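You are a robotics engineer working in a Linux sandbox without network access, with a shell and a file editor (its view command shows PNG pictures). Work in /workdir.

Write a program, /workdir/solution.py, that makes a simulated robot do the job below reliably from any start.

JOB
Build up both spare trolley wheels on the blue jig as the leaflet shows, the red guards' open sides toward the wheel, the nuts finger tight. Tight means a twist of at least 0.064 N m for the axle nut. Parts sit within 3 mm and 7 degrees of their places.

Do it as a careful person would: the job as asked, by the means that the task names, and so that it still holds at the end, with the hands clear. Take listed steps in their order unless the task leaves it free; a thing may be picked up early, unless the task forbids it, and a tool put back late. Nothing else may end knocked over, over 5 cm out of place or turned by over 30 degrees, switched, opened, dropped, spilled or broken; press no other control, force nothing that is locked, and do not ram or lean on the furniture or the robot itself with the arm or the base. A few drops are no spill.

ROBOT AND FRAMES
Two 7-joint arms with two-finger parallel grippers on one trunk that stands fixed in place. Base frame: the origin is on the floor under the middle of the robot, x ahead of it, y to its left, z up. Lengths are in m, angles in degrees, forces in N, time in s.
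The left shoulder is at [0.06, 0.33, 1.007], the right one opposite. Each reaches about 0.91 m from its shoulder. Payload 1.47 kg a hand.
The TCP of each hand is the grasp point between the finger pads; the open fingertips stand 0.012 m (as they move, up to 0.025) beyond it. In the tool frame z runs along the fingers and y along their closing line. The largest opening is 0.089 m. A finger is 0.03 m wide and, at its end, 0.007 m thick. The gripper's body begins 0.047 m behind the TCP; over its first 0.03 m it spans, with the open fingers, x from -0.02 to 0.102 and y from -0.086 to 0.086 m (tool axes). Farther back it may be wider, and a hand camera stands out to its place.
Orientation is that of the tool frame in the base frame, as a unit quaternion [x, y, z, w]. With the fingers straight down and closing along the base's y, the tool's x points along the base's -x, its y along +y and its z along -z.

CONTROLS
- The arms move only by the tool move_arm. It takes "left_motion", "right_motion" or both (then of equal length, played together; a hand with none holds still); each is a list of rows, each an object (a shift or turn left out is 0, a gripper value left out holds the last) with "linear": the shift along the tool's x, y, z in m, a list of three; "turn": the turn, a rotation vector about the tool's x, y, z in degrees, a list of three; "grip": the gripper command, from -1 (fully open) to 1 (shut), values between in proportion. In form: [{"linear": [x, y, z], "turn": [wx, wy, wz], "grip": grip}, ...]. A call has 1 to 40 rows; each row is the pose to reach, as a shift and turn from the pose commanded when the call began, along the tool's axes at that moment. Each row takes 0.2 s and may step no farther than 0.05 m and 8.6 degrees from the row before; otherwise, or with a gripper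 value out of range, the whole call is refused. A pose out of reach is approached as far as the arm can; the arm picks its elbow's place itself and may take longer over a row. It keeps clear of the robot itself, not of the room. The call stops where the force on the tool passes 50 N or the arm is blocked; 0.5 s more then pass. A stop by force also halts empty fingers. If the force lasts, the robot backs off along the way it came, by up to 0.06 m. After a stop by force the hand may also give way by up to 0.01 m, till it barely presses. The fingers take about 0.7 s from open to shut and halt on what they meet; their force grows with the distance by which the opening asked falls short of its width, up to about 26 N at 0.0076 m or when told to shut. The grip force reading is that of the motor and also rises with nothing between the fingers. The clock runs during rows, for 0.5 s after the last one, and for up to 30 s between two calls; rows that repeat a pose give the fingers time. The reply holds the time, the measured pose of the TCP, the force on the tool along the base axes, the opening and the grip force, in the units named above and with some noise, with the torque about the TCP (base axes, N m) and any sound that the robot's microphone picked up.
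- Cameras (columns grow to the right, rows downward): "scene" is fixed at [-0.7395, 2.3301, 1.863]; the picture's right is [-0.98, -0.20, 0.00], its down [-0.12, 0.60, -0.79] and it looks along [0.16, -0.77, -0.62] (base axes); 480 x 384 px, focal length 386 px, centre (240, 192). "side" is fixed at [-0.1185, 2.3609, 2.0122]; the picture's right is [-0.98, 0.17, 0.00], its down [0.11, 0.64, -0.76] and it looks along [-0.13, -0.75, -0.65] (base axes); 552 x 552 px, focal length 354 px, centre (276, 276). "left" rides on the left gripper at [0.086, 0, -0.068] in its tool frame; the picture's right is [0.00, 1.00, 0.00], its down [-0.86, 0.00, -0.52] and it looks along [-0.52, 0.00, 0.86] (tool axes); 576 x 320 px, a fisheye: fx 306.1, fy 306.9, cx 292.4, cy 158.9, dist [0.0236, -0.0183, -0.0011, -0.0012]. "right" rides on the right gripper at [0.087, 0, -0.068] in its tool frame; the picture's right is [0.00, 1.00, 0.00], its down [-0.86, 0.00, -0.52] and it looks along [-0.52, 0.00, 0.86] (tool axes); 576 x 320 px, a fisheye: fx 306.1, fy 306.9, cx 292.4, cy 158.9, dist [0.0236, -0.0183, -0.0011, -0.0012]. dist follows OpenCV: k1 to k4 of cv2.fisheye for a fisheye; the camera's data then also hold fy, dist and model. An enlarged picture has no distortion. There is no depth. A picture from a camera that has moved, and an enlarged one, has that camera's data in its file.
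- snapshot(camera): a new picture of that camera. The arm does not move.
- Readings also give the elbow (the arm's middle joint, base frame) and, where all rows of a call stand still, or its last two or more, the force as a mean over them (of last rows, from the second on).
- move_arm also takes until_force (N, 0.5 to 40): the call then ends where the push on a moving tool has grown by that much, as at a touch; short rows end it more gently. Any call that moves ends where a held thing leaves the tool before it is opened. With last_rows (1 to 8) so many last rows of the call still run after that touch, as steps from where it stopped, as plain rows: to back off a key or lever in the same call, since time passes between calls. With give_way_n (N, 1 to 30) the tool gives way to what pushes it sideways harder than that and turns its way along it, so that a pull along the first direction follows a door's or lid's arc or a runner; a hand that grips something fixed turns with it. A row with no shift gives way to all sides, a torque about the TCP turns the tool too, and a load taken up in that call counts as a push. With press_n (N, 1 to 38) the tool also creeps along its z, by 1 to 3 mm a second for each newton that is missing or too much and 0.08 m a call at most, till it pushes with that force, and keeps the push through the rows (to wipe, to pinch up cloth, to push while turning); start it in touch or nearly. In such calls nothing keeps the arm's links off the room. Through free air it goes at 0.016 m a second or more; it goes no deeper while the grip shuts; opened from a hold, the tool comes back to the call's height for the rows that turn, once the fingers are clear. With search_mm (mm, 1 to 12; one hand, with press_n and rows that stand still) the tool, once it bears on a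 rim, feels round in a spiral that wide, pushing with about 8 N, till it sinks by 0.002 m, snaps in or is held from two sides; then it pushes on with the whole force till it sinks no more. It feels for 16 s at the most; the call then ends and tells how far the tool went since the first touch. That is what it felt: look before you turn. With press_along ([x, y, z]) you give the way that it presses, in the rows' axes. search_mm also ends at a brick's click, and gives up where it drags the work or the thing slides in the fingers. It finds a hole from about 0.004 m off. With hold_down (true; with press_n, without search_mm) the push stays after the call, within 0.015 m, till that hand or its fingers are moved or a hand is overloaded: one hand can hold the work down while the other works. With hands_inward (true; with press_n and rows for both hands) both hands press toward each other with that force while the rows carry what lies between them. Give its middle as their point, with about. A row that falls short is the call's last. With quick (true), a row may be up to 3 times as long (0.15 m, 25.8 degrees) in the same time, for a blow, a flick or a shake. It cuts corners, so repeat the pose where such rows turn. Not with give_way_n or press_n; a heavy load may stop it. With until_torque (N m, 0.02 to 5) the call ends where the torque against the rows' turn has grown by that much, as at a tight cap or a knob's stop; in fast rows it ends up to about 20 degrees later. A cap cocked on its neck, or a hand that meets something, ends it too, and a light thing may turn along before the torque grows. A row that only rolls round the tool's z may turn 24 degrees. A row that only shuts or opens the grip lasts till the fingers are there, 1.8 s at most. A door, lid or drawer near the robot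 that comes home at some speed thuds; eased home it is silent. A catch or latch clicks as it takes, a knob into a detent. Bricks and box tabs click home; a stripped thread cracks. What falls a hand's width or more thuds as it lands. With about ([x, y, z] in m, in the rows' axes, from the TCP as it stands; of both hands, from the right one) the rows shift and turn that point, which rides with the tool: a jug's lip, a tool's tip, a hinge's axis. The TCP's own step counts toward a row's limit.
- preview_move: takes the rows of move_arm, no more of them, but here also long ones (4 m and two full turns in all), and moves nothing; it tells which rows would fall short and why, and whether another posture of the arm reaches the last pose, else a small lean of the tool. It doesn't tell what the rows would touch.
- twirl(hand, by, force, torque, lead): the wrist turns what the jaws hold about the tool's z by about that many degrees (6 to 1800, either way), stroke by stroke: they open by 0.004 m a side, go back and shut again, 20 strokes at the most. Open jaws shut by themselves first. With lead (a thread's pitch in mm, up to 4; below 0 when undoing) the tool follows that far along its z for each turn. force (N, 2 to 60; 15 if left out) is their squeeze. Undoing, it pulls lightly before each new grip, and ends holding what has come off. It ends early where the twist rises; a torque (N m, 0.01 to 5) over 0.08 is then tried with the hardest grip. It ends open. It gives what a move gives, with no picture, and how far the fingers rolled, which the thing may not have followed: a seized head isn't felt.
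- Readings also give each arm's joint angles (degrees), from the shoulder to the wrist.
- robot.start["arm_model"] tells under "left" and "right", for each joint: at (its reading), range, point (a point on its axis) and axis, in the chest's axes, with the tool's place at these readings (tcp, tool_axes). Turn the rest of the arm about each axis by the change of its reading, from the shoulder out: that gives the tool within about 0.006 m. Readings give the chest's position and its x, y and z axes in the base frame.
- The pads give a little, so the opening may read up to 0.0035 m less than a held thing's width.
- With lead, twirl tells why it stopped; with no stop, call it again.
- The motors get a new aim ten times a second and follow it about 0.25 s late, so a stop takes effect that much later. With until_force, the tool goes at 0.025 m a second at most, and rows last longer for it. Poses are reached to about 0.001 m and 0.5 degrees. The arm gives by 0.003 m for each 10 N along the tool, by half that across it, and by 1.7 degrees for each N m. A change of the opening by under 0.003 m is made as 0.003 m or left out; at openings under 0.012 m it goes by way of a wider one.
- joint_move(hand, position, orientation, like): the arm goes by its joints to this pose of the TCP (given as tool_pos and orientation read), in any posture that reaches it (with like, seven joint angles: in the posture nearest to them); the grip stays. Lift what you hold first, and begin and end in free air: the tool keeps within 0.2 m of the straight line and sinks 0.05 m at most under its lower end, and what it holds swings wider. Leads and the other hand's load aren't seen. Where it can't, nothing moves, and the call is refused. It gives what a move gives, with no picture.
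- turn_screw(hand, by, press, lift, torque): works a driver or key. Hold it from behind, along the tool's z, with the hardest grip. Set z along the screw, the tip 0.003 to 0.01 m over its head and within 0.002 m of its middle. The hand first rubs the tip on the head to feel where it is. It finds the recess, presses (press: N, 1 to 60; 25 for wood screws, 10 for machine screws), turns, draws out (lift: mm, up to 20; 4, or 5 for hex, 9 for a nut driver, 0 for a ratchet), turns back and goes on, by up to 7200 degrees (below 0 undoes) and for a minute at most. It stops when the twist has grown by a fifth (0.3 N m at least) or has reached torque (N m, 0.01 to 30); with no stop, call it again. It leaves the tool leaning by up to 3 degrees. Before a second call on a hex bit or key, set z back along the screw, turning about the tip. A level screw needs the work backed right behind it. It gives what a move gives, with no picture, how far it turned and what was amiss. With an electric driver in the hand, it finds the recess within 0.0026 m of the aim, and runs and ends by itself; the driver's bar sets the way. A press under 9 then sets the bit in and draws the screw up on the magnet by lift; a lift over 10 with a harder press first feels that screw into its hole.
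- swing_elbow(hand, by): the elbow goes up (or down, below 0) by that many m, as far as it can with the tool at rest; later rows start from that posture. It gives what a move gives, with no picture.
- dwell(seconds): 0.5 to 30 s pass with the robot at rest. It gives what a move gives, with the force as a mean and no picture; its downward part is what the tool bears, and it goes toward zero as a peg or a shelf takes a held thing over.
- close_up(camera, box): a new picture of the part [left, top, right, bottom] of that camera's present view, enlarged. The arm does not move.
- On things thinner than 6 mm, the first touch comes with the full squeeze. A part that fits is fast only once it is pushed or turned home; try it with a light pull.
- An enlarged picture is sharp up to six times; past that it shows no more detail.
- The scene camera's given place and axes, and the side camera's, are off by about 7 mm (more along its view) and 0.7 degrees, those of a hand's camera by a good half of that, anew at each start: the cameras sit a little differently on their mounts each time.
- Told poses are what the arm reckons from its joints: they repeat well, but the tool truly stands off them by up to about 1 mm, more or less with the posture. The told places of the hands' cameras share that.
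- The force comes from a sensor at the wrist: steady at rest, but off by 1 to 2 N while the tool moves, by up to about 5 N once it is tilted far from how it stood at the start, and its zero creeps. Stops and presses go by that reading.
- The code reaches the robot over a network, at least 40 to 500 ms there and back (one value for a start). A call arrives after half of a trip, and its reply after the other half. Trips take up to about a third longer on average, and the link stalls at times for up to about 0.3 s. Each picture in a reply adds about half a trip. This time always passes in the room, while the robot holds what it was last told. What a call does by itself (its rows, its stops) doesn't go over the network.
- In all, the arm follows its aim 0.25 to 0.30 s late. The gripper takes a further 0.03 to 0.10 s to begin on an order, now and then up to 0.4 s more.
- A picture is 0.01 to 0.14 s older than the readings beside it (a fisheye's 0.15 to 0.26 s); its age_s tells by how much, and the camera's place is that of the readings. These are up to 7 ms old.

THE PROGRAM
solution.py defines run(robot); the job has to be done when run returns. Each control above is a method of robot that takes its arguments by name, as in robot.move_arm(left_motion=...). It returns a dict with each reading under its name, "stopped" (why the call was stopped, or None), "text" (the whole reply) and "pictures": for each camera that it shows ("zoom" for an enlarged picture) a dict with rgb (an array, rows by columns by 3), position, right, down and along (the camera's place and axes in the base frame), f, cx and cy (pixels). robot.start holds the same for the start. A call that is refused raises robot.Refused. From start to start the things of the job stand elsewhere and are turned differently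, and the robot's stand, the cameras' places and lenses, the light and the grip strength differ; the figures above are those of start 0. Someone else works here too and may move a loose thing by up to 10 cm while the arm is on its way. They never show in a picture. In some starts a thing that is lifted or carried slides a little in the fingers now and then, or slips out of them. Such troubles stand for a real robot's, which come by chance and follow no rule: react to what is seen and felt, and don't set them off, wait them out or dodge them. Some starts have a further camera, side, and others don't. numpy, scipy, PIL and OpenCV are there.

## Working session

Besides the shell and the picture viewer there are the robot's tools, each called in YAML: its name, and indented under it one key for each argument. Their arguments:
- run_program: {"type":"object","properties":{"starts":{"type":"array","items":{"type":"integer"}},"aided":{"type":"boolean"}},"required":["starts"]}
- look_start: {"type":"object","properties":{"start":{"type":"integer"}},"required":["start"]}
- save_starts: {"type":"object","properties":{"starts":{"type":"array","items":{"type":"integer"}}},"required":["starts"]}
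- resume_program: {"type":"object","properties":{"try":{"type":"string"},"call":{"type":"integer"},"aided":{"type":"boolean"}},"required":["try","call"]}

Start 0 reads:
t: 0.0
left_tool_pos: [0.4467, 0.1211, 0.9813]
left_orientation: [0.0, 1.0, 0.0, 0.0]
left_force: [0.0, 0.0, 0.0]
left_torque: [0.0, 0.0, 0.0]
left_opening: 0.0887
left_grasp_force: 0.2
left_joint angles: [37.7, -6.3, -8.9, 121.4, -1.1, 64.8, -150.8]
left_elbow: [0.0801, 0.324, 1.304]
right_tool_pos: [0.4747, -0.2446, 1.0163]
right_orientation: [0.0, 1.0, 0.0, -0.001]
right_force: [0.0, 0.0, 0.0]
right_torque: [0.0, 0.0, 0.0]
right_opening: 0.0887
right_grasp_force: 0.0
right_joint angles: [50.7, -13.0, -35.7, 119.8, -7.9, 71.0, -161.6]
right_elbow: [0.0677, -0.3678, 1.302]
chest position: [-0.0, -0.0001, 1.0069]
chest axes: [[1.0, 0.0, 0.0], [0.0, 1.0, 0.0], [0.0, 0.0, 1.0]]
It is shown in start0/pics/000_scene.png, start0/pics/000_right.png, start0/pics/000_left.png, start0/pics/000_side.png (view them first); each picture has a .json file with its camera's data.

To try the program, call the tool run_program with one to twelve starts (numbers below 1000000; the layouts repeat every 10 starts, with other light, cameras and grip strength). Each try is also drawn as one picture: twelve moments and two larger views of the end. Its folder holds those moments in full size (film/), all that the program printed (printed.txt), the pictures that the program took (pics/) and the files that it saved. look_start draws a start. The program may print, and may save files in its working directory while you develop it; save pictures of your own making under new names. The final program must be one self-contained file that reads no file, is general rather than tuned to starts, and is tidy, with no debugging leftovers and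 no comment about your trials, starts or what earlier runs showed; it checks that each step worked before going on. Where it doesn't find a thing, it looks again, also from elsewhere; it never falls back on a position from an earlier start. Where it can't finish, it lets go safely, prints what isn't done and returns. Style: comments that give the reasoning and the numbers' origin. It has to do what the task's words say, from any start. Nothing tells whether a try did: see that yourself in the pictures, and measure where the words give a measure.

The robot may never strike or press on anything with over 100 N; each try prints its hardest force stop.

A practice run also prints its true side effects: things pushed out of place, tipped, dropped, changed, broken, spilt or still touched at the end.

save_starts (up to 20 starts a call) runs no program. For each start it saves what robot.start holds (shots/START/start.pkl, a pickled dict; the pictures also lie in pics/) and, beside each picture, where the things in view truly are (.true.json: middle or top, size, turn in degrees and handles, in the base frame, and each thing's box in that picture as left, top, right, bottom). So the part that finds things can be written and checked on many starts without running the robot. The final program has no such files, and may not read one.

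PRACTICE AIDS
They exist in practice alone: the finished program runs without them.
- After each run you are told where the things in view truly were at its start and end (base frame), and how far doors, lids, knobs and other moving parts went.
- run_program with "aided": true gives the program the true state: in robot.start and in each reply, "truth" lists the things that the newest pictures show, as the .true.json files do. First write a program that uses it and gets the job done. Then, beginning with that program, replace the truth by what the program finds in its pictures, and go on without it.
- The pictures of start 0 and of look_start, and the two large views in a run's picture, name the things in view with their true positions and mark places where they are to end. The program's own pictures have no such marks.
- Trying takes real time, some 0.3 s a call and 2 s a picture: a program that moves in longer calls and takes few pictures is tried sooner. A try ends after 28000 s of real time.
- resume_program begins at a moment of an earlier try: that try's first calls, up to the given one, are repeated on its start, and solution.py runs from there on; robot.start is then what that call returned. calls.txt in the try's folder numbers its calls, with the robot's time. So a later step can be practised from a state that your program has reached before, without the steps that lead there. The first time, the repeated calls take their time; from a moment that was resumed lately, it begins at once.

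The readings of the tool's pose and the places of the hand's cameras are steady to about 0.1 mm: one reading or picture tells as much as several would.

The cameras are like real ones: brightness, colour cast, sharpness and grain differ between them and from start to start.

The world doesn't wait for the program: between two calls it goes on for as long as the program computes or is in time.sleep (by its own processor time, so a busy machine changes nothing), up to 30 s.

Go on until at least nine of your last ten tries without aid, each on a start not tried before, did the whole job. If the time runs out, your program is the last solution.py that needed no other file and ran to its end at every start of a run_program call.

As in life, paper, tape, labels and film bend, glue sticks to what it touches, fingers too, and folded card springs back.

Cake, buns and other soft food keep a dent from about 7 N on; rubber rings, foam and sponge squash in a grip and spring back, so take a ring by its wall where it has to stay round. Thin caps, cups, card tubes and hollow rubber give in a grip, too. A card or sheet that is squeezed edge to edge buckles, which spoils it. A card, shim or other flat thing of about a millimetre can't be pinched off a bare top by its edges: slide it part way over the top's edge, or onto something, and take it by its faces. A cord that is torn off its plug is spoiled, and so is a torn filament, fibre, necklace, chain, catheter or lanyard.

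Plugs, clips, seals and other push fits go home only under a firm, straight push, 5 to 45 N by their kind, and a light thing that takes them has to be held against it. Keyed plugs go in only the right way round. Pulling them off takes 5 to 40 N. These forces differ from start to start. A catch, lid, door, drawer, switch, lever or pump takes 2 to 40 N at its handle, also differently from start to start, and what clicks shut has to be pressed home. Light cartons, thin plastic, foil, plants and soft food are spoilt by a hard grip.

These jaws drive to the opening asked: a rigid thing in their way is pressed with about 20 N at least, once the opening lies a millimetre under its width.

```bash
cd /workdir; ls -laR . | head -50; cat start0/pics/*.json; nproc; free -g; python3 -V
```

```text
.:
total 16
drwxr-xr-x  4 agent agent 4096 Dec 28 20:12 .
drwxr-xr-x 22 root  root  4096 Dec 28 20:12 ..
drwxr-xr-x  2 agent agent 4096 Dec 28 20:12 pics
drwxr-xr-x  3 agent agent 4096 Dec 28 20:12 start0

./pics:
total 8
drwxr-xr-x 2 agent agent 4096 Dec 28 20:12 .
drwxr-xr-x 4 agent agent 4096 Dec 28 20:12 ..

./start0:
total 12
drwxr-xr-x 3 agent agent 4096 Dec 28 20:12 .
drwxr-xr-x 4 agent agent 4096 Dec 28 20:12 ..
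drwxr-xr-x 2 agent agent 4096 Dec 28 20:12 pics

./start0/pics:
total 1276
drwxr-xr-x 2 agent agent   4096 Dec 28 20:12 .
drwxr-xr-x 3 agent agent   4096 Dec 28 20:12 ..
-rw-r--r-- 1 agent agent    270 Jan  1  1970 000_left.json
-rw-r--r-- 1 agent agent 266797 Jan  1  1970 000_left.png
-rw-r--r-- 1 agent agent    273 Jan  1  1970 000_right.json
-rw-r--r-- 1 agent agent 249720 Jan  1  1970 000_right.png
-rw-r--r-- 1 agent agent    197 Jan  1  1970 000_scene.json
-rw-r--r-- 1 agent agent 280991 Jan  1  1970 000_scene.png
-rw-r--r-- 1 agent agent    199 Jan  1  1970 000_side.json
-rw-r--r-- 1 agent agent 476418 Jan  1  1970 000_side.png
{"position": [0.3591, 0.1205, 1.049], "right": [-0.0004, 1.0, 0.0006], "down": [0.8556, -0.0, 0.5178], "along": [0.5178, 0.0007, -0.8556], "f": 306.1, "cx": 292.4, "cy": 158.9, "fy": 306.9, "dist": [0.0236, -0.0183, -0.0011, -0.0012], "model": "fisheye", "age_s": 0.177}{"position": [0.3878, -0.2446, 1.085], "right": [0.0002, 1.0, 0.0009], "down": [0.8562, -0.0006, 0.5167], "along": [0.5167, 0.0007, -0.8562], "f": 306.1, "cx": 292.4, "cy": 158.9, "fy": 306.9, "dist": [0.0236, -0.0183, -0.0011, -0.0012], "model": "fisheye", "age_s": 0.171}{"position": [-0.7395, 2.3301, 1.863], "right": [-0.9802, -0.1981, 0.0], "down": [-0.122, 0.6037, -0.7878], "along": [0.1561, -0.7722, -0.616], "f": 386.0, "cx": 240.0, "cy": 192.0, "age_s": 0.049}{"position": [-0.1185, 2.3609, 2.0122], "right": [-0.9849, 0.1732, 0.0], "down": [0.1123, 0.6386, -0.7613], "along": [-0.1318, -0.7498, -0.6484], "f": 353.5, "cx": 276.0, "cy": 276.0, "age_s": 0.022}2
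               total        used        free      shared  buff/cache   available
Mem:               3           0           3           0           0           3
Swap:              0           0           0
Python 3.13.15
```

View /workdir/start0/pics/000_scene.png

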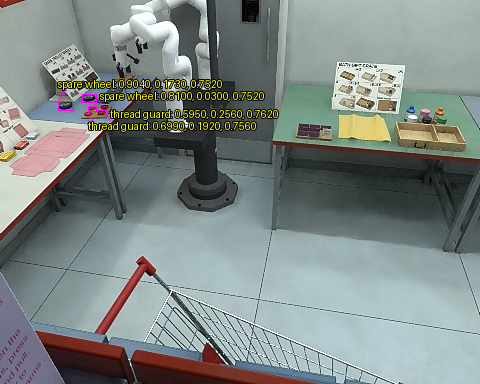

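View /workdir/start0/pics/000_right.png

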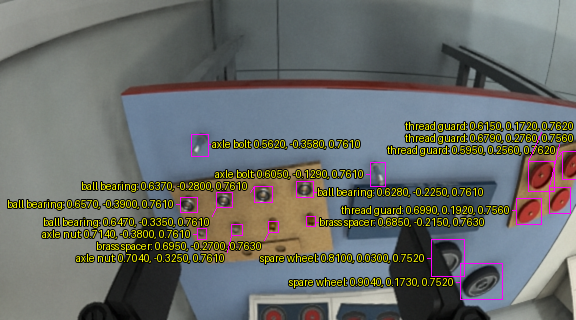

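View /workdir/start0/pics/000_left.png

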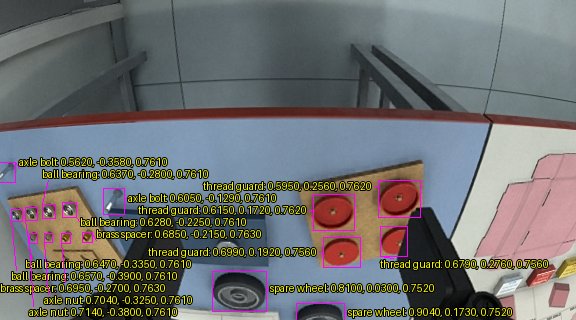

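View /workdir/start0/pics/000_side.png

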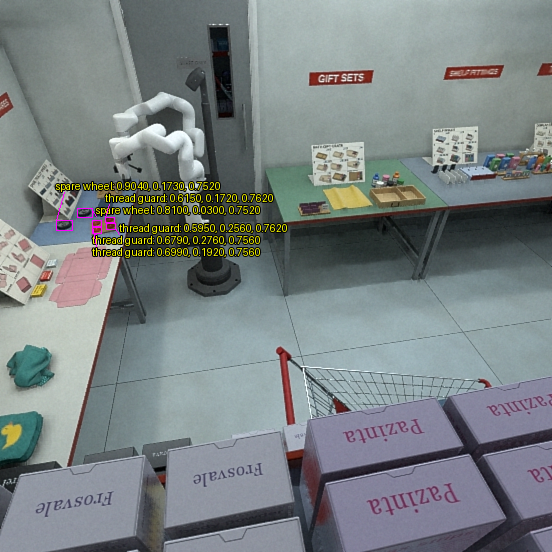

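save_starts:
  starts: [0,1,2,3,4,5,6,7,8,9]

```text
shots/0: start.pkl, pics/000_scene.true.json, pics/000_right.true.json, pics/000_left.true.json, pics/000_side.true.json
shots/1: start.pkl, pics/000_scene.true.json, pics/000_right.true.json, pics/000_left.true.json, pics/000_side.true.json
shots/2: start.pkl, pics/000_scene.true.json, pics/000_right.true.json, pics/000_left.true.json, pics/000_side.true.json
shots/3: start.pkl, pics/000_scene.true.json, pics/000_right.true.json, pics/000_left.true.json, pics/000_side.true.json
shots/4: start.pkl, pics/000_scene.true.json, pics/000_right.true.json, pics/000_left.true.json, pics/000_side.true.json
shots/5: start.pkl, pics/000_scene.true.json, pics/000_right.true.json, pics/000_left.true.json, pics/000_side.true.json
shots/6: start.pkl, pics/000_scene.true.json, pics/000_right.true.json, pics/000_left.true.json, pics/000_side.true.json
shots/7: start.pkl, 
shots/8: start.pkl, pics/000_scene.true.json, pics/000_right.true.json, pics/000_left.true.json, pics/000_side.true.json
shots/9: start.pkl, pics/000_scene.true.json, pics/000_right.true.json, pics/000_left.true.json, pics/000_side.true.json
```

look_start:
  start: 1

```text
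t: 0.0
left_tool_pos: [0.5164, 0.0946, 0.9833]
left_orientation: [0.0, 1.0, 0.0, 0.0]
left_force: [0.0, 0.0, 0.0]
left_torque: [0.0, 0.0, 0.0]
left_opening: 0.0888
left_grasp_force: 0.0
left_joint angles: [4.3, 8.5, 24.6, 104.8, -3.8, 67.5, -149.9]
left_elbow: [0.149, 0.3012, 1.2901]
right_tool_pos: [0.4397, -0.3025, 1.0296]
right_orientation: [-0.001, 1.0, 0.0, -0.001]
right_force: [0.0, 0.0, 0.0]
right_torque: [0.0, 0.0, 0.0]
right_opening: 0.0888
right_grasp_force: 0.0
right_joint angles: [-64.4, -36.9, 53.1, 124.0, 29.0, 81.5, 157.6]
right_elbow: [0.033, -0.176, 1.2598]
chest position: [-0.0, 0.0003, 1.0069]
chest axes: [[1.0, 0.0, 0.0], [0.0, 1.0, 0.0], [0.0, 0.0, 1.0]]
pictures: runs/002_start1/pics/000_scene.png, runs/002_start1/pics/000_right.png, runs/002_start1/pics/000_left.png, runs/002_start1/pics/000_side.png
```

```bash
cd /workdir; ls shots/*/pics; cat shots/0/pics/000_right.true.json; echo; cat shots/0/pics/000_left.true.json; python3 -c "
import pickle
d=pickle.load(open('shots/0/start.pkl','rb'))
for k,v in d.items():
    if k!='pictures': print(k,':',v)
for k,v in d['pictures'].items(): print(k,{a:(b if a!='rgb' else b.shape) for a,b in v.items()})
"
```

```text
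shots/0/pics:
000_left.json
000_left.png
000_left.true.json
000_right.json
000_right.png
000_right.true.json
000_scene.json
000_scene.png
000_scene.true.json
000_side.json
000_side.png
000_side.true.json

shots/1/pics:
000_left.json
000_left.png
000_left.true.json
000_right.json
000_right.png
000_right.true.json
000_scene.json
000_scene.png
000_scene.true.json
000_side.json
000_side.png
000_side.true.json

shots/2/pics:
000_left.json
000_left.png
000_left.true.json
000_right.json
000_right.png
000_right.true.json
000_scene.json
000_scene.png
000_scene.true.json
000_side.json
000_side.png
000_side.true.json

shots/3/pics:
000_left.json
000_left.png
000_left.true.json
000_right.json
000_right.png
000_right.true.json
000_scene.json
000_scene.png
000_scene.true.json
000_side.json
000_side.png
000_side.true.json

shots/4/pics:
000_left.json
000_left.png
000_left.true.json
000_right.json
000_right.png
000_right.true.json
000_scene.json
000_scene.png
000_scene.true.json
000_side.json
000_side.png
000_side.true.json

shots/5/pics:
000_left.json
000_left.png
000_left.true.json
000_right.json
000_right.png
000_right.true.json
000_scene.json
000_scene.png
000_scene.true.json
000_side.json
000_side.png
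000_side.true.json

shots/6/pics:
000_left.json
000_left.png
000_left.true.json
000_right.json
000_right.png
000_right.true.json
000_scene.json
000_scene.png
000_scene.true.json
000_side.json
000_side.png
000_side.true.json

shots/7/pics:
000_left.json
000_left.png
000_right.json
000_right.png
000_scene.json
000_scene.png
000_side.json
000_side.png

shots/8/pics:
000_left.json
000_left.png
000_left.true.json
000_right.json
000_right.png
000_right.true.json
000_scene.json
000_scene.png
000_scene.true.json
000_side.json
000_side.png
000_side.true.json

shots/9/pics:
000_left.json
000_left.png
000_left.true.json
000_right.json
000_right.png
000_right.true.json
000_scene.json
000_scene.png
000_scene.true.json
000_side.json
000_side.png
000_side.true.json
{"time_s": 0.0, "things": [{"name": "axle bolt", "centre": [0.605, -0.129, 0.761], "size": [0.013, 0.015, 0.042], "yaw": -22.0, "tilt": 0, "foot_top_z": [0.74, 0.782], "box": [370, 162, 385, 186]}, {"name": "thread guard", "centre": [0.595, 0.256, 0.762], "size": [0.052, 0.052, 0.009], "yaw": 13.0, "tilt": 0, "foot_top_z": [0.758, 0.767], "box": [562, 151, 584, 179]}, {"name": "thread guard", "centre": [0.679, 0.276, 0.756], "size": [0.052, 0.052, 0.009], "yaw": 13.0, "tilt": 180, "foot_top_z": [0.752, 0.761], "box": [549, 187, 570, 213]}, {"name": "ball bearing", "centre": [0.628, -0.225, 0.761], "size": [0.022, 0.022, 0.007], "yaw": 10.0, "tilt": 0, "foot_top_z": [0.758, 0.765], "box": [296, 181, 313, 197]}, {"name": "ball bearing", "centre": [0.637, -0.28, 0.761], "size": [0.022, 0.022, 0.007], "yaw": 10.0, "tilt": 0, "foot_top_z": [0.758, 0.765], "box": [254, 186, 272, 202]}, {"name": "brass spacer", "centre": [0.685, -0.215, 0.763], "size": [0.012, 0.012, 0.01], "yaw": 10.0, "tilt": 0, "foot_top_z": [0.758, 0.768], "box":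 [306, 216, 315, 226]}, {"name": "spare wheel", "centre": [0.81, 0.03, 0.752], "size": [0.09, 0.09, 0.024], "yaw": -119.0, "tilt": 0, "foot_top_z": [0.74, 0.764], "box": [431, 239, 464, 276]}, {"name": "axle bolt", "centre": [0.562, -0.358, 0.761], "size": [0.013, 0.015, 0.042], "yaw": -72.0, "tilt": 0, "foot_top_z": [0.74, 0.782], "box": [191, 134, 208, 156]}, {"name": "thread guard", "centre": [0.615, 0.172, 0.762], "size": [0.052, 0.052, 0.009], "yaw": 13.0, "tilt": 0, "foot_top_z": [0.758, 0.767], "box": [528, 161, 554, 191]}, {"name": "thread guard", "centre": [0.699, 0.192, 0.756], "size": [0.052, 0.052, 0.009], "yaw": 13.0, "tilt": 180, "foot_top_z": [0.752, 0.761], "box": [516, 198, 541, 224]}, {"name": "ball bearing", "centre": [0.647, -0.335, 0.761], "size": [0.022, 0.022, 0.007], "yaw": 10.0, "tilt": 0, "foot_top_z": [0.758, 0.765], "box": [216, 192, 232, 207]}, {"name": "ball bearing", "centre": [0.657, -0.39, 0.761], "size": [0.022, 0.022, 0.007], "yaw": 10.0, "tilt": 0, "foot_top_z": [0.758, 0.765], "box": [180, 197, 197, 212]}, {"name": "brass spacer", "centre": [0.695, -0.27, 0.763], "size": [0.012, 0.012, 0.01], "yaw": 10.0, "tilt": 0, "foot_top_z": [0.758, 0.768], "box": [268, 221, 278, 232]}, {"name": "spare wheel", "centre": [0.904, 0.173, 0.752], "size": [0.09, 0.09, 0.024], "yaw": -93.0, "tilt": 0, "foot_top_z": [0.74, 0.764], "box": [460, 263, 502, 299]}, {"name": "axle nut", "centre": [0.704, -0.325, 0.761], "size": [0.013, 0.015, 0.006], "yaw": 10.0, "tilt": 0, "foot_top_z": [0.758, 0.764], "box": [231, 224, 242, 235]}, {"name": "axle nut", "centre": [0.714, -0.38, 0.761], "size": [0.013, 0.015, 0.006], "yaw": 10.0, "tilt": 0, "foot_top_z": [0.758, 0.764], "box": [197, 228, 206, 239]}]}
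{"time_s": 0.0, "things": [{"name": "axle bolt", "centre": [0.605, -0.129, 0.761], "size": [0.013, 0.015, 0.042], "yaw": -22.0, "tilt": 0, "foot_top_z": [0.74, 0.782], "box": [103, 188, 124, 214]}, {"name": "thread guard", "centre": [0.595, 0.256, 0.762], "size": [0.052, 0.052, 0.009], "yaw": 13.0, "tilt": 0, "foot_top_z": [0.758, 0.767], "box": [378, 180, 420, 217]}, {"name": "thread guard", "centre": [0.679, 0.276, 0.756], "size": [0.052, 0.052, 0.009], "yaw": 13.0, "tilt": 180, "foot_top_z": [0.752, 0.761], "box": [380, 226, 407, 256]}, {"name": "ball bearing", "centre": [0.628, -0.225, 0.761], "size": [0.022, 0.022, 0.007], "yaw": 10.0, "tilt": 0, "foot_top_z": [0.758, 0.765], "box": [62, 202, 76, 217]}, {"name": "ball bearing", "centre": [0.637, -0.28, 0.761], "size": [0.022, 0.022, 0.007], "yaw": 10.0, "tilt": 0, "foot_top_z": [0.758, 0.765], "box": [42, 204, 55, 218]}, {"name": "brass spacer", "centre": [0.685, -0.215, 0.763], "size": [0.012, 0.012, 0.01], "yaw": 10.0, "tilt": 0, "foot_top_z": [0.758, 0.768], "box": [82, 232, 92, 242]}, {"name": "spare wheel", "centre": [0.81, 0.03, 0.752], "size": [0.09, 0.09, 0.024], "yaw": -119.0, "tilt": 0, "foot_top_z": [0.74, 0.764], "box": [212, 271, 266, 311]}, {"name": "axle bolt", "centre": [0.562, -0.358, 0.761], "size": [0.013, 0.015, 0.042], "yaw": -72.0, "tilt": 0, "foot_top_z": [0.74, 0.782], "box": [-4, 162, 15, 182]}, {"name": "thread guard", "centre": [0.615, 0.172, 0.762], "size": [0.052, 0.052, 0.009], "yaw": 13.0, "tilt": 0, "foot_top_z": [0.758, 0.767], "box": [313, 194, 354, 230]}, {"name": "thread guard", "centre": [0.699, 0.192, 0.756], "size": [0.052, 0.052, 0.009], "yaw": 13.0, "tilt": 180, "foot_top_z": [0.752, 0.761], "box": [323, 237, 360, 267]}, {"name": "ball bearing", "centre": [0.647, -0.335, 0.761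], "size": [0.022, 0.022, 0.007], "yaw": 10.0, "tilt": 0, "foot_top_z": [0.758, 0.765], "box": [25, 207, 37, 220]}, {"name": "ball bearing", "centre": [0.657, -0.39, 0.761], "size": [0.022, 0.022, 0.007], "yaw": 10.0, "tilt": 0, "foot_top_z": [0.758, 0.765], "box": [11, 209, 22, 221]}, {"name": "brass spacer", "centre": [0.695, -0.27, 0.763], "size": [0.012, 0.012, 0.01], "yaw": 10.0, "tilt": 0, "foot_top_z": [0.758, 0.768], "box": [61, 233, 70, 243]}, {"name": "spare wheel", "centre": [0.904, 0.173, 0.752], "size": [0.09, 0.09, 0.024], "yaw": -93.0, "tilt": 0, "foot_top_z": [0.74, 0.764], "box": [296, 303, 344, 334]}, {"name": "axle nut", "centre": [0.704, -0.325, 0.761], "size": [0.013, 0.015, 0.006], "yaw": 10.0, "tilt": 0, "foot_top_z": [0.758, 0.764], "box": [44, 233, 52, 242]}, {"name": "axle nut", "centre": [0.714, -0.38, 0.761], "size": [0.013, 0.015, 0.006], "yaw": 10.0, "tilt": 0, "foot_top_z": [0.758, 0.764], "box": [29, 233, 37, 243]}]}stopped : None
text : t: 0.0
left_tool_pos: [0.4467, 0.1211, 0.9813]
left_orientation: [0.0, 1.0, 0.0, 0.0]
left_force: [0.0, 0.0, 0.0]
left_torque: [0.0, 0.0, 0.0]
left_opening: 0.0887
left_grasp_force: 0.2
left_joint angles: [37.7, -6.3, -8.9, 121.4, -1.1, 64.8, -150.8]
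left_elbow: [0.0801, 0.324, 1.304]
right_tool_pos: [0.4747, -0.2446, 1.0163]
right_orientation: [0.0, 1.0, 0.0, -0.001]
right_force: [0.0, 0.0, 0.0]
right_torque: [0.0, 0.0, 0.0]
right_opening: 0.0887
right_grasp_force: 0.0
right_joint angles: [50.7, -13.0, -35.7, 119.8, -7.9, 71.0, -161.6]
right_elbow: [0.0677, -0.3678, 1.302]
chest position: [-0.0, -0.0001, 1.0069]
chest axes: [[1.0, 0.0, 0.0], [0.0, 1.0, 0.0], [0.0, 0.0, 1.0]]
t : 0.0
left_tool_pos : [0.4467, 0.1211, 0.9813]
left_orientation : [0.0, 1.0, 0.0, 0.0]
left_force : [0.0, 0.0, 0.0]
left_torque : [0.0, 0.0, 0.0]
left_opening : 0.0887
left_grasp_force : 0.2
left_joint angles : [37.7, -6.3, -8.9, 121.4, -1.1, 64.8, -150.8]
left_elbow : [0.0801, 0.324, 1.304]
right_tool_pos : [0.4747, -0.2446, 1.0163]
right_orientation : [0.0, 1.0, 0.0, -0.001]
right_force : [0.0, 0.0, 0.0]
right_torque : [0.0, 0.0, 0.0]
right_opening : 0.0887
right_grasp_force : 0.0
right_joint angles : [50.7, -13.0, -35.7, 119.8, -7.9, 71.0, -161.6]
right_elbow : [0.0677, -0.3678, 1.302]
chest position : [-0.0, -0.0001, 1.0069]
chest axes : [[1.0, 0.0, 0.0], [0.0, 1.0, 0.0], [0.0, 0.0, 1.0]]
arm_model : {'left': {'at': [37.66, -6.27, -8.93, 121.41, -1.08, 64.76, -150.75], 'range': [[-175.0, 175.0], [-116.0, 118.0], [-175.0, 175.0], [-3.0, 181.0], [-175.0, 175.0], [-95.0, 178.0], [-175.0, 175.0]], 'point': [[0.06, 0.33, 0.0], [0.06, 0.33, 0.0], [0.0347, 0.3495, 0.2912], [0.0805, 0.3245, 0.2969], [0.3804, 0.1583, 0.2211], [0.3804, 0.1583, 0.2211], [0.4467, 0.1211, 0.1241]], 'axis': [[0.0, 0.0, -1.0], [0.611, 0.7916, 0.0], [0.0864, -0.0667, -0.994], [0.4814, 0.8763, -0.0169], [-0.7894, 0.4419, 0.4261], [0.4885, 0.8726, 0.0], [-0.0003, 0.0001, 1.0]], 'slides': [False, False, False, False, False, False, False], 'tcp': [0.4467, 0.1211, -0.0257], 'tool_axes':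 [[-1.0, -0.0001, -0.0003], [-0.0001, 1.0, -0.0001], [0.0003, -0.0001, -1.0]]}, 'right': {'at': [50.71, -13.0, -35.66, 119.8, -7.94, 71.03, -161.62], 'range': [[-175.0, 175.0], [-116.0, 118.0], [-175.0, 175.0], [-3.0, 181.0], [-175.0, 175.0], [-95.0, 178.0], [-175.0, 175.0]], 'point': [[0.06, -0.33, 0.0], [0.06, -0.33, 0.0], [0.0183, -0.381, 0.2855], [0.0683, -0.3682, 0.2951], [0.4027, -0.2685, 0.2561], [0.4027, -0.2685, 0.2561], [0.4747, -0.2445, 0.1591]], 'axis': [[0.0, 0.0, 1.0], [-0.774, 0.6332, 0.0], [-0.1425, -0.1741, 0.9744], [-0.2692, 0.9541, 0.1312], [0.8973, 0.2979, -0.3257], [-0.3149, 0.9491, 0.0006], [-0.0009, 0.0004, -1.0]], 'slides': [False, False, False, False, False, False, False], 'tcp': [0.4746, -0.2445, 0.0093], 'tool_axes': [[-1.0, 0.0004, 0.0009], [0.0004, 1.0, 0.0004], [-0.0009, 0.0004, -1.0]]}}
scene {'position': array([-0.7395,  2.3301,  1.863 ]), 'right': array([-0.9802, -0.1981,  0.    ]), 'down': array([-0.122 ,  0.6037, -0.7878]), 'along': array([ 0.1561, -0.7722, -0.616 ]), 'f': 386.0, 'cx': 240.0, 'cy': 192.0, 'age_s': 0.049, 'rgb': (384, 480, 3)}
right {'position': array([ 0.3878, -0.2446,  1.085 ]), 'right': array([2.e-04, 1.e+00, 9.e-04]), 'down': array([ 8.562e-01, -6.000e-04,  5.167e-01]), 'along': array([ 5.167e-01,  7.000e-04, -8.562e-01]), 'f': 306.1, 'cx': 292.4, 'cy': 158.9, 'fy': 306.9, 'dist': array([ 0.0236, -0.0183, -0.0011, -0.0012]), 'model': 'fisheye', 'age_s': 0.171, 'rgb': (320, 576, 3)}
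left {'position': array([0.3591, 0.1205, 1.049 ]), 'right': array([-4.e-04,  1.e+00,  6.e-04]), 'down': array([ 0.8556, -0.    ,  0.5178]), 'along': array([ 5.178e-01,  7.000e-04, -8.556e-01]), 'f': 306.1, 'cx': 292.4, 'cy': 158.9, 'fy': 306.9, 'dist': array([ 0.0236, -0.0183, -0.0011, -0.0012]), 'model': 'fisheye', 'age_s': 0.177, 'rgb': (320, 576, 3)}
side {'position': array([-0.1185,  2.3609,  2.0122]), 'right': array([-0.9849,  0.1732,  0.    ]), 'down': array([ 0.1123,  0.6386, -0.7613]), 'along': array([-0.1318, -0.7498, -0.6484]), 'f': 353.5, 'cx': 276.0, 'cy': 276.0, 'age_s': 0.022, 'rgb': (552, 552, 3)}
```

```bash
cd /workdir; mkdir -p scratch; cat > scratch/mont.py <<'E'
import pickle, numpy as np, cv2, json, os
for grp in (range(0,5),range(5,10)):
    rows=[]
    for s in grp:
        d=pickle.load(open(f'shots/{s}/start.pkl','rb'))
        a=np.hstack([d['pictures']['left']['rgb'][::-1,::-1],d['pictures']['right']['rgb'][::-1,::-1]]).copy()
        cv2.putText(a,str(s),(10,30),0,1,(255,255,0),2)
        rows.append(a)
    cv2.imwrite(f'scratch/m{grp[0]}.png',np.vstack(rows)[:,:,::-1])
for s in range(10):
    d=pickle.load(open(f'shots/{s}/start.pkl','rb'))
    print('---',s,d['left_tool_pos'],d['right_tool_pos'],d['chest position'],d['left_joint angles'],d['right_joint angles'])
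    seen={}
    for c in ('left','right','scene','side'):
        f=f'shots/{s}/pics/000_{c}.true.json'
        if os.path.exists(f):
            for t in json.load(open(f))['things']:
                seen[(t['name'],tuple(t['centre']))]=t
    for k in sorted(seen): t=seen[k]; print('  ',t['name'],t['centre'],t['size'],t['yaw'],t['tilt'],t['foot_top_z'])
E
python3 scratch/mont.py
```

```text
--- 0 [0.4467, 0.1211, 0.9813] [0.4747, -0.2446, 1.0163] [-0.0, -0.0001, 1.0069] [37.7, -6.3, -8.9, 121.4, -1.1, 64.8, -150.8] [50.7, -13.0, -35.7, 119.8, -7.9, 71.0, -161.6]
   axle bolt [0.562, -0.358, 0.761] [0.013, 0.015, 0.042] -72.0 0 [0.74, 0.782]
   axle bolt [0.605, -0.129, 0.761] [0.013, 0.015, 0.042] -22.0 0 [0.74, 0.782]
   axle nut [0.704, -0.325, 0.761] [0.013, 0.015, 0.006] 10.0 0 [0.758, 0.764]
   axle nut [0.714, -0.38, 0.761] [0.013, 0.015, 0.006] 10.0 0 [0.758, 0.764]
   ball bearing [0.628, -0.225, 0.761] [0.022, 0.022, 0.007] 10.0 0 [0.758, 0.765]
   ball bearing [0.637, -0.28, 0.761] [0.022, 0.022, 0.007] 10.0 0 [0.758, 0.765]
   ball bearing [0.647, -0.335, 0.761] [0.022, 0.022, 0.007] 10.0 0 [0.758, 0.765]
   ball bearing [0.657, -0.39, 0.761] [0.022, 0.022, 0.007] 10.0 0 [0.758, 0.765]
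   brass spacer [0.685, -0.215, 0.763] [0.012, 0.012, 0.01] 10.0 0 [0.758, 0.768]
   brass spacer [0.695, -0.27, 0.763] [0.012, 0.012, 0.01] 10.0 0 [0.758, 0.768]
   spare wheel [0.81, 0.03, 0.752] [0.09, 0.09, 0.024] -119.0 0 [0.74, 0.764]
   spare wheel [0.904, 0.173, 0.752] [0.09, 0.09, 0.024] -93.0 0 [0.74, 0.764]
   thread guard [0.595, 0.256, 0.762] [0.052, 0.052, 0.009] 13.0 0 [0.758, 0.767]
   thread guard [0.615, 0.172, 0.762] [0.052, 0.052, 0.009] 13.0 0 [0.758, 0.767]
   thread guard [0.679, 0.276, 0.756] [0.052, 0.052, 0.009] 13.0 180 [0.752, 0.761]
   thread guard [0.699, 0.192, 0.756] [0.052, 0.052, 0.009] 13.0 180 [0.752, 0.761]
--- 1 [0.5164, 0.0946, 0.9833] [0.4397, -0.3025, 1.0296] [-0.0, 0.0003, 1.0069] [4.3, 8.5, 24.6, 104.8, -3.8, 67.5, -149.9] [-64.4, -36.9, 53.1, 124.0, 29.0, 81.5, 157.6]
   axle bolt [0.526, -0.061, 0.761] [0.013, 0.015, 0.042] 122.0 0 [0.74, 0.782]
   axle bolt [0.808, -0.148, 0.761] [0.013, 0.015, 0.042] 57.0 0 [0.74, 0.782]
   axle nut [0.646, -0.41, 0.761] [0.013, 0.015, 0.006] -6.0 0 [0.758, 0.764]
   axle nut [0.652, -0.355, 0.761] [0.013, 0.015, 0.006] -6.0 0 [0.758, 0.764]
   ball bearing [0.589, -0.404, 0.761] [0.022, 0.022, 0.007] -6.0 0 [0.758, 0.765]
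   ball bearing [0.595, -0.348, 0.761] [0.022, 0.022, 0.007] -6.0 0 [0.758, 0.765]
   ball bearing [0.601, -0.293, 0.761] [0.022, 0.022, 0.007] -6.0 0 [0.758, 0.765]
   ball bearing [0.607, -0.237, 0.761] [0.022, 0.022, 0.007] -6.0 0 [0.758, 0.765]
   brass spacer [0.659, -0.299, 0.763] [0.012, 0.012, 0.01] -6.0 0 [0.758, 0.768]
   brass spacer [0.665, -0.243, 0.763] [0.012, 0.012, 0.01] -6.0 0 [0.758, 0.768]
   spare wheel [0.815, 0.028, 0.752] [0.09, 0.09, 0.024] -178.0 0 [0.74, 0.764]
   spare wheel [0.862, 0.208, 0.752] [0.09, 0.09, 0.024] 61.0 0 [0.74, 0.764]
   thread guard [0.581, 0.221, 0.762] [0.052, 0.052, 0.009] -10.0 0 [0.758, 0.767]
   thread guard [0.596, 0.305, 0.762] [0.052, 0.052, 0.009] -10.0 0 [0.758, 0.767]
   thread guard [0.665, 0.205, 0.756] [0.052, 0.052, 0.009] -10.0 180 [0.752, 0.761]
   thread guard [0.681, 0.29, 0.756] [0.052, 0.052, 0.009] -10.0 180 [0.752, 0.761]
--- 2 [0.3825, 0.0835, 1.0861] [0.4818, -0.3289, 0.9811] [0.0, -0.0, 1.007] [42.2, -14.0, -4.2, 112.0, -1.0, 82.0, -141.7] [-77.3, -29.5, 66.8, 123.5, 28.6, 71.5, 156.7]
   axle bolt [0.572, -0.383, 0.761] [0.013, 0.015, 0.042] 110.0 0 [0.74, 0.782]
   axle bolt [0.699, -0.436, 0.761] [0.013, 0.015, 0.042] 153.0 0 [0.74, 0.783]
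   axle nut [0.686, -0.377, 0.761] [0.013, 0.015, 0.006] -7.0 0 [0.758, 0.764]
   axle nut [0.692, -0.321, 0.761] [0.013, 0.015, 0.006] -7.0 0 [0.758, 0.764]
   ball bearing [0.628, -0.37, 0.761] [0.022, 0.022, 0.007] -7.0 0 [0.758, 0.765]
   ball bearing [0.635, -0.314, 0.761] [0.022, 0.022, 0.007] -7.0 0 [0.758, 0.765]
   ball bearing [0.641, -0.259, 0.761] [0.022, 0.022, 0.007] -7.0 0 [0.758, 0.765]
   ball bearing [0.648, -0.203, 0.761] [0.022, 0.022, 0.007] -7.0 0 [0.758, 0.765]
   brass spacer [0.699, -0.266, 0.763] [0.012, 0.012, 0.01] -7.0 0 [0.758, 0.768]
   brass spacer [0.705, -0.21, 0.763] [0.012, 0.012, 0.01] -7.0 0 [0.758, 0.768]
   spare wheel [0.831, -0.054, 0.752] [0.09, 0.09, 0.024] 171.0 0 [0.74, 0.764]
   spare wheel [0.915, 0.18, 0.752] [0.09, 0.09, 0.024] -32.0 0 [0.74, 0.764]
   thread guard [0.573, 0.204, 0.762] [0.052, 0.052, 0.009] -29.0 0 [0.758, 0.767]
   thread guard [0.615, 0.279, 0.762] [0.052, 0.052, 0.009] -29.0 0 [0.758, 0.767]
   thread guard [0.649, 0.162, 0.756] [0.052, 0.052, 0.009] -29.0 180 [0.752, 0.761]
   thread guard [0.69, 0.237, 0.756] [0.052, 0.052, 0.009] -29.0 180 [0.752, 0.761]
--- 3 [0.4568, 0.0743, 1.0428] [0.4752, -0.2869, 0.994] [-0.0, -0.0001, 1.0069] [28.4, -1.4, 4.3, 106.0, 0.1, 75.4, -147.2] [40.9, -13.0, -32.2, 124.0, -7.5, 67.3, -167.7]
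   axle bolt [0.564, -0.165, 0.761] [0.013, 0.015, 0.042] -10.0 0 [0.74, 0.782]
   axle bolt [0.565, -0.097, 0.761] [0.013, 0.015, 0.042] 19.0 0 [0.74, 0.782]
   axle nut [0.697, -0.375, 0.761] [0.013, 0.015, 0.006] -6.0 0 [0.758, 0.764]
   axle nut [0.703, -0.319, 0.761] [0.013, 0.015, 0.006] -6.0 0 [0.758, 0.764]
   ball bearing [0.639, -0.369, 0.761] [0.022, 0.022, 0.007] -6.0 0 [0.758, 0.765]
   ball bearing [0.645, -0.313, 0.761] [0.022, 0.022, 0.007] -6.0 0 [0.758, 0.765]
   ball bearing [0.652, -0.257, 0.761] [0.022, 0.022, 0.007] -6.0 0 [0.758, 0.765]
   ball bearing [0.658, -0.202, 0.761] [0.022, 0.022, 0.007] -6.0 0 [0.758, 0.765]
   brass spacer [0.709, -0.264, 0.763] [0.012, 0.012, 0.01] -6.0 0 [0.758, 0.768]
   brass spacer [0.715, -0.208, 0.763] [0.012, 0.012, 0.01] -6.0 0 [0.758, 0.768]
   spare wheel [0.817, -0.018, 0.752] [0.09, 0.09, 0.024] 46.0 0 [0.74, 0.764]
   spare wheel [0.883, 0.285, 0.752] [0.09, 0.09, 0.024] 156.0 0 [0.74, 0.764]
   thread guard [0.58, 0.23, 0.762] [0.052, 0.052, 0.009] -7.0 0 [0.758, 0.767]
   thread guard [0.59, 0.315, 0.762] [0.052, 0.052, 0.009] -7.0 0 [0.758, 0.767]
   thread guard [0.665, 0.22, 0.756] [0.052, 0.052, 0.009] -7.0 180 [0.752, 0.761]
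   thread guard [0.676, 0.305, 0.756] [0.052, 0.052, 0.009] -7.0 180 [0.752, 0.761]
--- 4 [0.5299, 0.0182, 0.9959] [0.4463, -0.3307, 1.0132] [-0.0003, 0.0001, 1.007] [12.1, 19.0, 25.9, 89.8, -8.7, 73.1, -140.7] [68.2, -35.2, -55.0, 125.5, -28.4, 78.1, -154.7]
   axle bolt [0.769, -0.276, 0.761] [0.013, 0.015, 0.042] -74.0 0 [0.74, 0.782]
   axle bolt [0.82, -0.535, 0.761] [0.013, 0.015, 0.042] -104.0 0 [0.74, 0.782]
   axle nut [0.598, -0.492, 0.761] [0.013, 0.015, 0.006] 0.0 0 [0.758, 0.764]
   axle nut [0.598, -0.436, 0.761] [0.013, 0.015, 0.006] 0.0 0 [0.758, 0.764]
   ball bearing [0.54, -0.492, 0.761] [0.022, 0.022, 0.007] 0.0 0 [0.758, 0.765]
   ball bearing [0.54, -0.436, 0.761] [0.022, 0.022, 0.007] 0.0 0 [0.758, 0.765]
   ball bearing [0.54, -0.38, 0.761] [0.022, 0.022, 0.007] 0.0 0 [0.758, 0.765]
   ball bearing [0.54, -0.324, 0.761] [0.022, 0.022, 0.007] 0.0 0 [0.758, 0.765]
   brass spacer [0.598, -0.38, 0.763] [0.012, 0.012, 0.01] 0.0 0 [0.758, 0.768]
   brass spacer [0.598, -0.324, 0.763] [0.012, 0.012, 0.01] 0.0 0 [0.758, 0.768]
   spare wheel [0.82, -0.086, 0.752] [0.09, 0.09, 0.024] -150.0 0 [0.74, 0.764]
   spare wheel [0.868, 0.131, 0.752] [0.09, 0.09, 0.024] 100.0 0 [0.74, 0.764]
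   thread guard [0.583, 0.092, 0.762] [0.052, 0.052, 0.009] -14.0 0 [0.758, 0.767]
   thread guard [0.604, 0.176, 0.762] [0.052, 0.052, 0.009] -14.0 0 [0.758, 0.767]
   thread guard [0.666, 0.072, 0.756] [0.052, 0.052, 0.009] -14.0 180 [0.752, 0.761]
   thread guard [0.687, 0.155, 0.756] [0.052, 0.052, 0.009] -14.0 180 [0.752, 0.761]
--- 5 [0.4627, -0.0028, 0.9791] [0.4637, -0.4415, 0.9967] [-0.0002, -0.0001, 1.007] [28.3, 9.8, 12.2, 103.2, -2.2, 67.2, -138.8] [-74.5, -18.8, 53.0, 123.0, 16.0, 69.4, 151.2]
   axle bolt [0.552, -0.462, 0.761] [0.013, 0.015, 0.042] -105.0 0 [0.74, 0.782]
   axle bolt [0.558, -0.333, 0.761] [0.013, 0.015, 0.042] -95.0 0 [0.74, 0.782]
   axle nut [0.697, -0.429, 0.761] [0.013, 0.015, 0.006] 4.0 0 [0.758, 0.764]
   axle nut [0.701, -0.485, 0.761] [0.013, 0.015, 0.006] 4.0 0 [0.758, 0.764]
   ball bearing [0.633, -0.321, 0.761] [0.022, 0.022, 0.007] 4.0 0 [0.758, 0.765]
   ball bearing [0.636, -0.376, 0.761] [0.022, 0.022, 0.007] 4.0 0 [0.758, 0.765]
   ball bearing [0.64, -0.432, 0.761] [0.022, 0.022, 0.007] 4.0 0 [0.758, 0.765]
   ball bearing [0.643, -0.488, 0.761] [0.022, 0.022, 0.007] 4.0 0 [0.758, 0.765]
   brass spacer [0.69, -0.317, 0.763] [0.012, 0.012, 0.01] 4.0 0 [0.758, 0.768]
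   brass spacer [0.694, -0.373, 0.763] [0.012, 0.012, 0.01] 4.0 0 [0.758, 0.768]
   spare wheel [0.545, -0.077, 0.752] [0.09, 0.09, 0.024] -83.0 0 [0.74, 0.764]
   spare wheel [0.815, -0.032, 0.752] [0.09, 0.09, 0.024] 98.0 0 [0.74, 0.764]
   thread guard [0.571, 0.092, 0.762] [0.052, 0.052, 0.009] -7.0 0 [0.758, 0.767]
   thread guard [0.582, 0.177, 0.762] [0.052, 0.052, 0.009] -7.0 0 [0.758, 0.767]
   thread guard [0.657, 0.081, 0.756] [0.052, 0.052, 0.009] -7.0 180 [0.752, 0.761]
   thread guard [0.667, 0.167, 0.756] [0.052, 0.052, 0.009] -7.0 180 [0.752, 0.761]
--- 6 [0.457, 0.0751, 1.0476] [0.3879, -0.252, 1.0789] [-0.0001, -0.0, 1.007] [29.0, -1.6, 3.7, 105.5, 0.1, 76.0, -147.3] [20.7, -27.6, -5.5, 124.5, -2.6, 82.9, -164.0]
   axle bolt [0.531, -0.38, 0.761] [0.013, 0.015, 0.042] 62.0 0 [0.74, 0.782]
   axle bolt [0.867, -0.301, 0.761] [0.013, 0.015, 0.042] 145.0 0 [0.74, 0.782]
   axle nut [0.652, -0.321, 0.761] [0.013, 0.015, 0.006] 5.0 0 [0.758, 0.764]
   axle nut [0.657, -0.377, 0.761] [0.013, 0.015, 0.006] 5.0 0 [0.758, 0.764]
   ball bearing [0.584, -0.215, 0.761] [0.022, 0.022, 0.007] 5.0 0 [0.758, 0.765]
   ball bearing [0.589, -0.27, 0.761] [0.022, 0.022, 0.007] 5.0 0 [0.758, 0.765]
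   ball bearing [0.594, -0.326, 0.761] [0.022, 0.022, 0.007] 5.0 0 [0.758, 0.765]
   ball bearing [0.599, -0.382, 0.761] [0.022, 0.022, 0.007] 5.0 0 [0.758, 0.765]
   brass spacer [0.642, -0.209, 0.763] [0.012, 0.012, 0.01] 5.0 0 [0.758, 0.768]
   brass spacer [0.647, -0.265, 0.763] [0.012, 0.012, 0.01] 5.0 0 [0.758, 0.768]
   spare wheel [0.821, 0.035, 0.752] [0.09, 0.09, 0.024] 59.0 0 [0.74, 0.764]
   spare wheel [0.889, 0.195, 0.752] [0.09, 0.09, 0.024] 18.0 0 [0.74, 0.764]
   thread guard [0.596, 0.281, 0.762] [0.052, 0.052, 0.009] 14.0 0 [0.758, 0.767]
   thread guard [0.617, 0.198, 0.762] [0.052, 0.052, 0.009] 14.0 0 [0.758, 0.767]
   thread guard [0.679, 0.302, 0.756] [0.052, 0.052, 0.009] 14.0 180 [0.752, 0.761]
   thread guard [0.7, 0.219, 0.756] [0.052, 0.052, 0.009] 14.0 180 [0.752, 0.761]
--- 7 [0.3791, 0.0983, 1.0725] [0.3771, -0.2671, 1.0649] [-0.0, -0.0, 1.0068] [43.3, -16.5, -6.3, 116.4, -1.8, 80.0, -142.3] [39.5, -33.0, -21.0, 128.6, -11.2, 83.0, -157.1]
--- 8 [0.3733, 0.1183, 1.0743] [0.4112, -0.2758, 1.0494] [0.0, 0.0001, 1.0068] [60.8, -21.3, -21.9, 118.8, -7.9, 81.2, -138.5] [22.0, -24.6, -10.7, 126.8, -4.5, 77.5, -166.9]
   axle bolt [0.553, -0.088, 0.761] [0.013, 0.015, 0.042] -7.0 0 [0.74, 0.783]
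   axle bolt [0.567, -0.157, 0.761] [0.013, 0.015, 0.042] 65.0 0 [0.74, 0.782]
   axle nut [0.729, -0.377, 0.761] [0.013, 0.015, 0.006] -1.0 0 [0.758, 0.764]
   axle nut [0.729, -0.321, 0.761] [0.013, 0.015, 0.006] -1.0 0 [0.758, 0.764]
   ball bearing [0.671, -0.376, 0.761] [0.022, 0.022, 0.007] -1.0 0 [0.758, 0.765]
   ball bearing [0.671, -0.32, 0.761] [0.022, 0.022, 0.007] -1.0 0 [0.758, 0.765]
   ball bearing [0.672, -0.264, 0.761] [0.022, 0.022, 0.007] -1.0 0 [0.758, 0.765]
   ball bearing [0.673, -0.208, 0.761] [0.022, 0.022, 0.007] -1.0 0 [0.758, 0.765]
   brass spacer [0.73, -0.265, 0.763] [0.012, 0.012, 0.01] -1.0 0 [0.758, 0.768]
   brass spacer [0.731, -0.209, 0.763] [0.012, 0.012, 0.01] -1.0 0 [0.758, 0.768]
   spare wheel [0.874, 0.154, 0.752] [0.09, 0.09, 0.024] -124.0 0 [0.74, 0.764]
   spare wheel [0.908, 0.29, 0.752] [0.09, 0.09, 0.024] 172.0 0 [0.74, 0.764]
   thread guard [0.56, 0.202, 0.762] [0.052, 0.052, 0.009] -2.0 0 [0.758, 0.767]
   thread guard [0.562, 0.288, 0.762] [0.052, 0.052, 0.009] -2.0 0 [0.758, 0.767]
   thread guard [0.646, 0.2, 0.756] [0.052, 0.052, 0.009] -2.0 180 [0.752, 0.761]
   thread guard [0.648, 0.286, 0.756] [0.052, 0.052, 0.009] -2.0 180 [0.752, 0.761]
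--- 9 [0.39, 0.0292, 1.0886] [0.4047, -0.3361, 1.0356] [-0.0, 0.0001, 1.0069] [41.8, -6.2, 0.5, 103.8, 0.1, 82.3, -137.7] [-52.2, -36.1, 39.1, 129.7, 22.2, 80.5, 157.4]
   axle bolt [0.593, -0.227, 0.761] [0.013, 0.015, 0.042] -105.0 0 [0.74, 0.782]
   axle bolt [0.703, -0.515, 0.771] [0.013, 0.015, 0.042] 45.0 0 [0.75, 0.792]
   axle nut [0.671, -0.465, 0.761] [0.013, 0.015, 0.006] 0.0 0 [0.758, 0.764]
   axle nut [0.672, -0.521, 0.761] [0.013, 0.015, 0.006] 0.0 0 [0.758, 0.764]
   ball bearing [0.612, -0.353, 0.761] [0.022, 0.022, 0.007] 0.0 0 [0.758, 0.765]
   ball bearing [0.613, -0.465, 0.761] [0.022, 0.022, 0.007] 0.0 0 [0.758, 0.765]
   ball bearing [0.613, -0.409, 0.761] [0.022, 0.022, 0.007] 0.0 0 [0.758, 0.765]
   ball bearing [0.614, -0.521, 0.761] [0.022, 0.022, 0.007] 0.0 0 [0.758, 0.765]
   brass spacer [0.67, -0.353, 0.763] [0.012, 0.012, 0.01] 0.0 0 [0.758, 0.768]
   brass spacer [0.671, -0.409, 0.763] [0.012, 0.012, 0.01] 0.0 0 [0.758, 0.768]
   spare wheel [0.849, -0.001, 0.752] [0.09, 0.09, 0.024] -95.0 0 [0.74, 0.764]
   spare wheel [0.896, 0.143, 0.752] [0.09, 0.09, 0.024] 34.0 0 [0.74, 0.764]
   thread guard [0.585, 0.176, 0.762] [0.052, 0.052, 0.009] 16.0 0 [0.758, 0.767]
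   thread guard [0.609, 0.094, 0.762] [0.052, 0.052, 0.009] 16.0 0 [0.758, 0.767]
   thread guard [0.668, 0.2, 0.756] [0.052, 0.052, 0.009] 16.0 180 [0.752, 0.761]
   thread guard [0.692, 0.118, 0.756] [0.052, 0.052, 0.009] 16.0 180 [0.752, 0.761]
```

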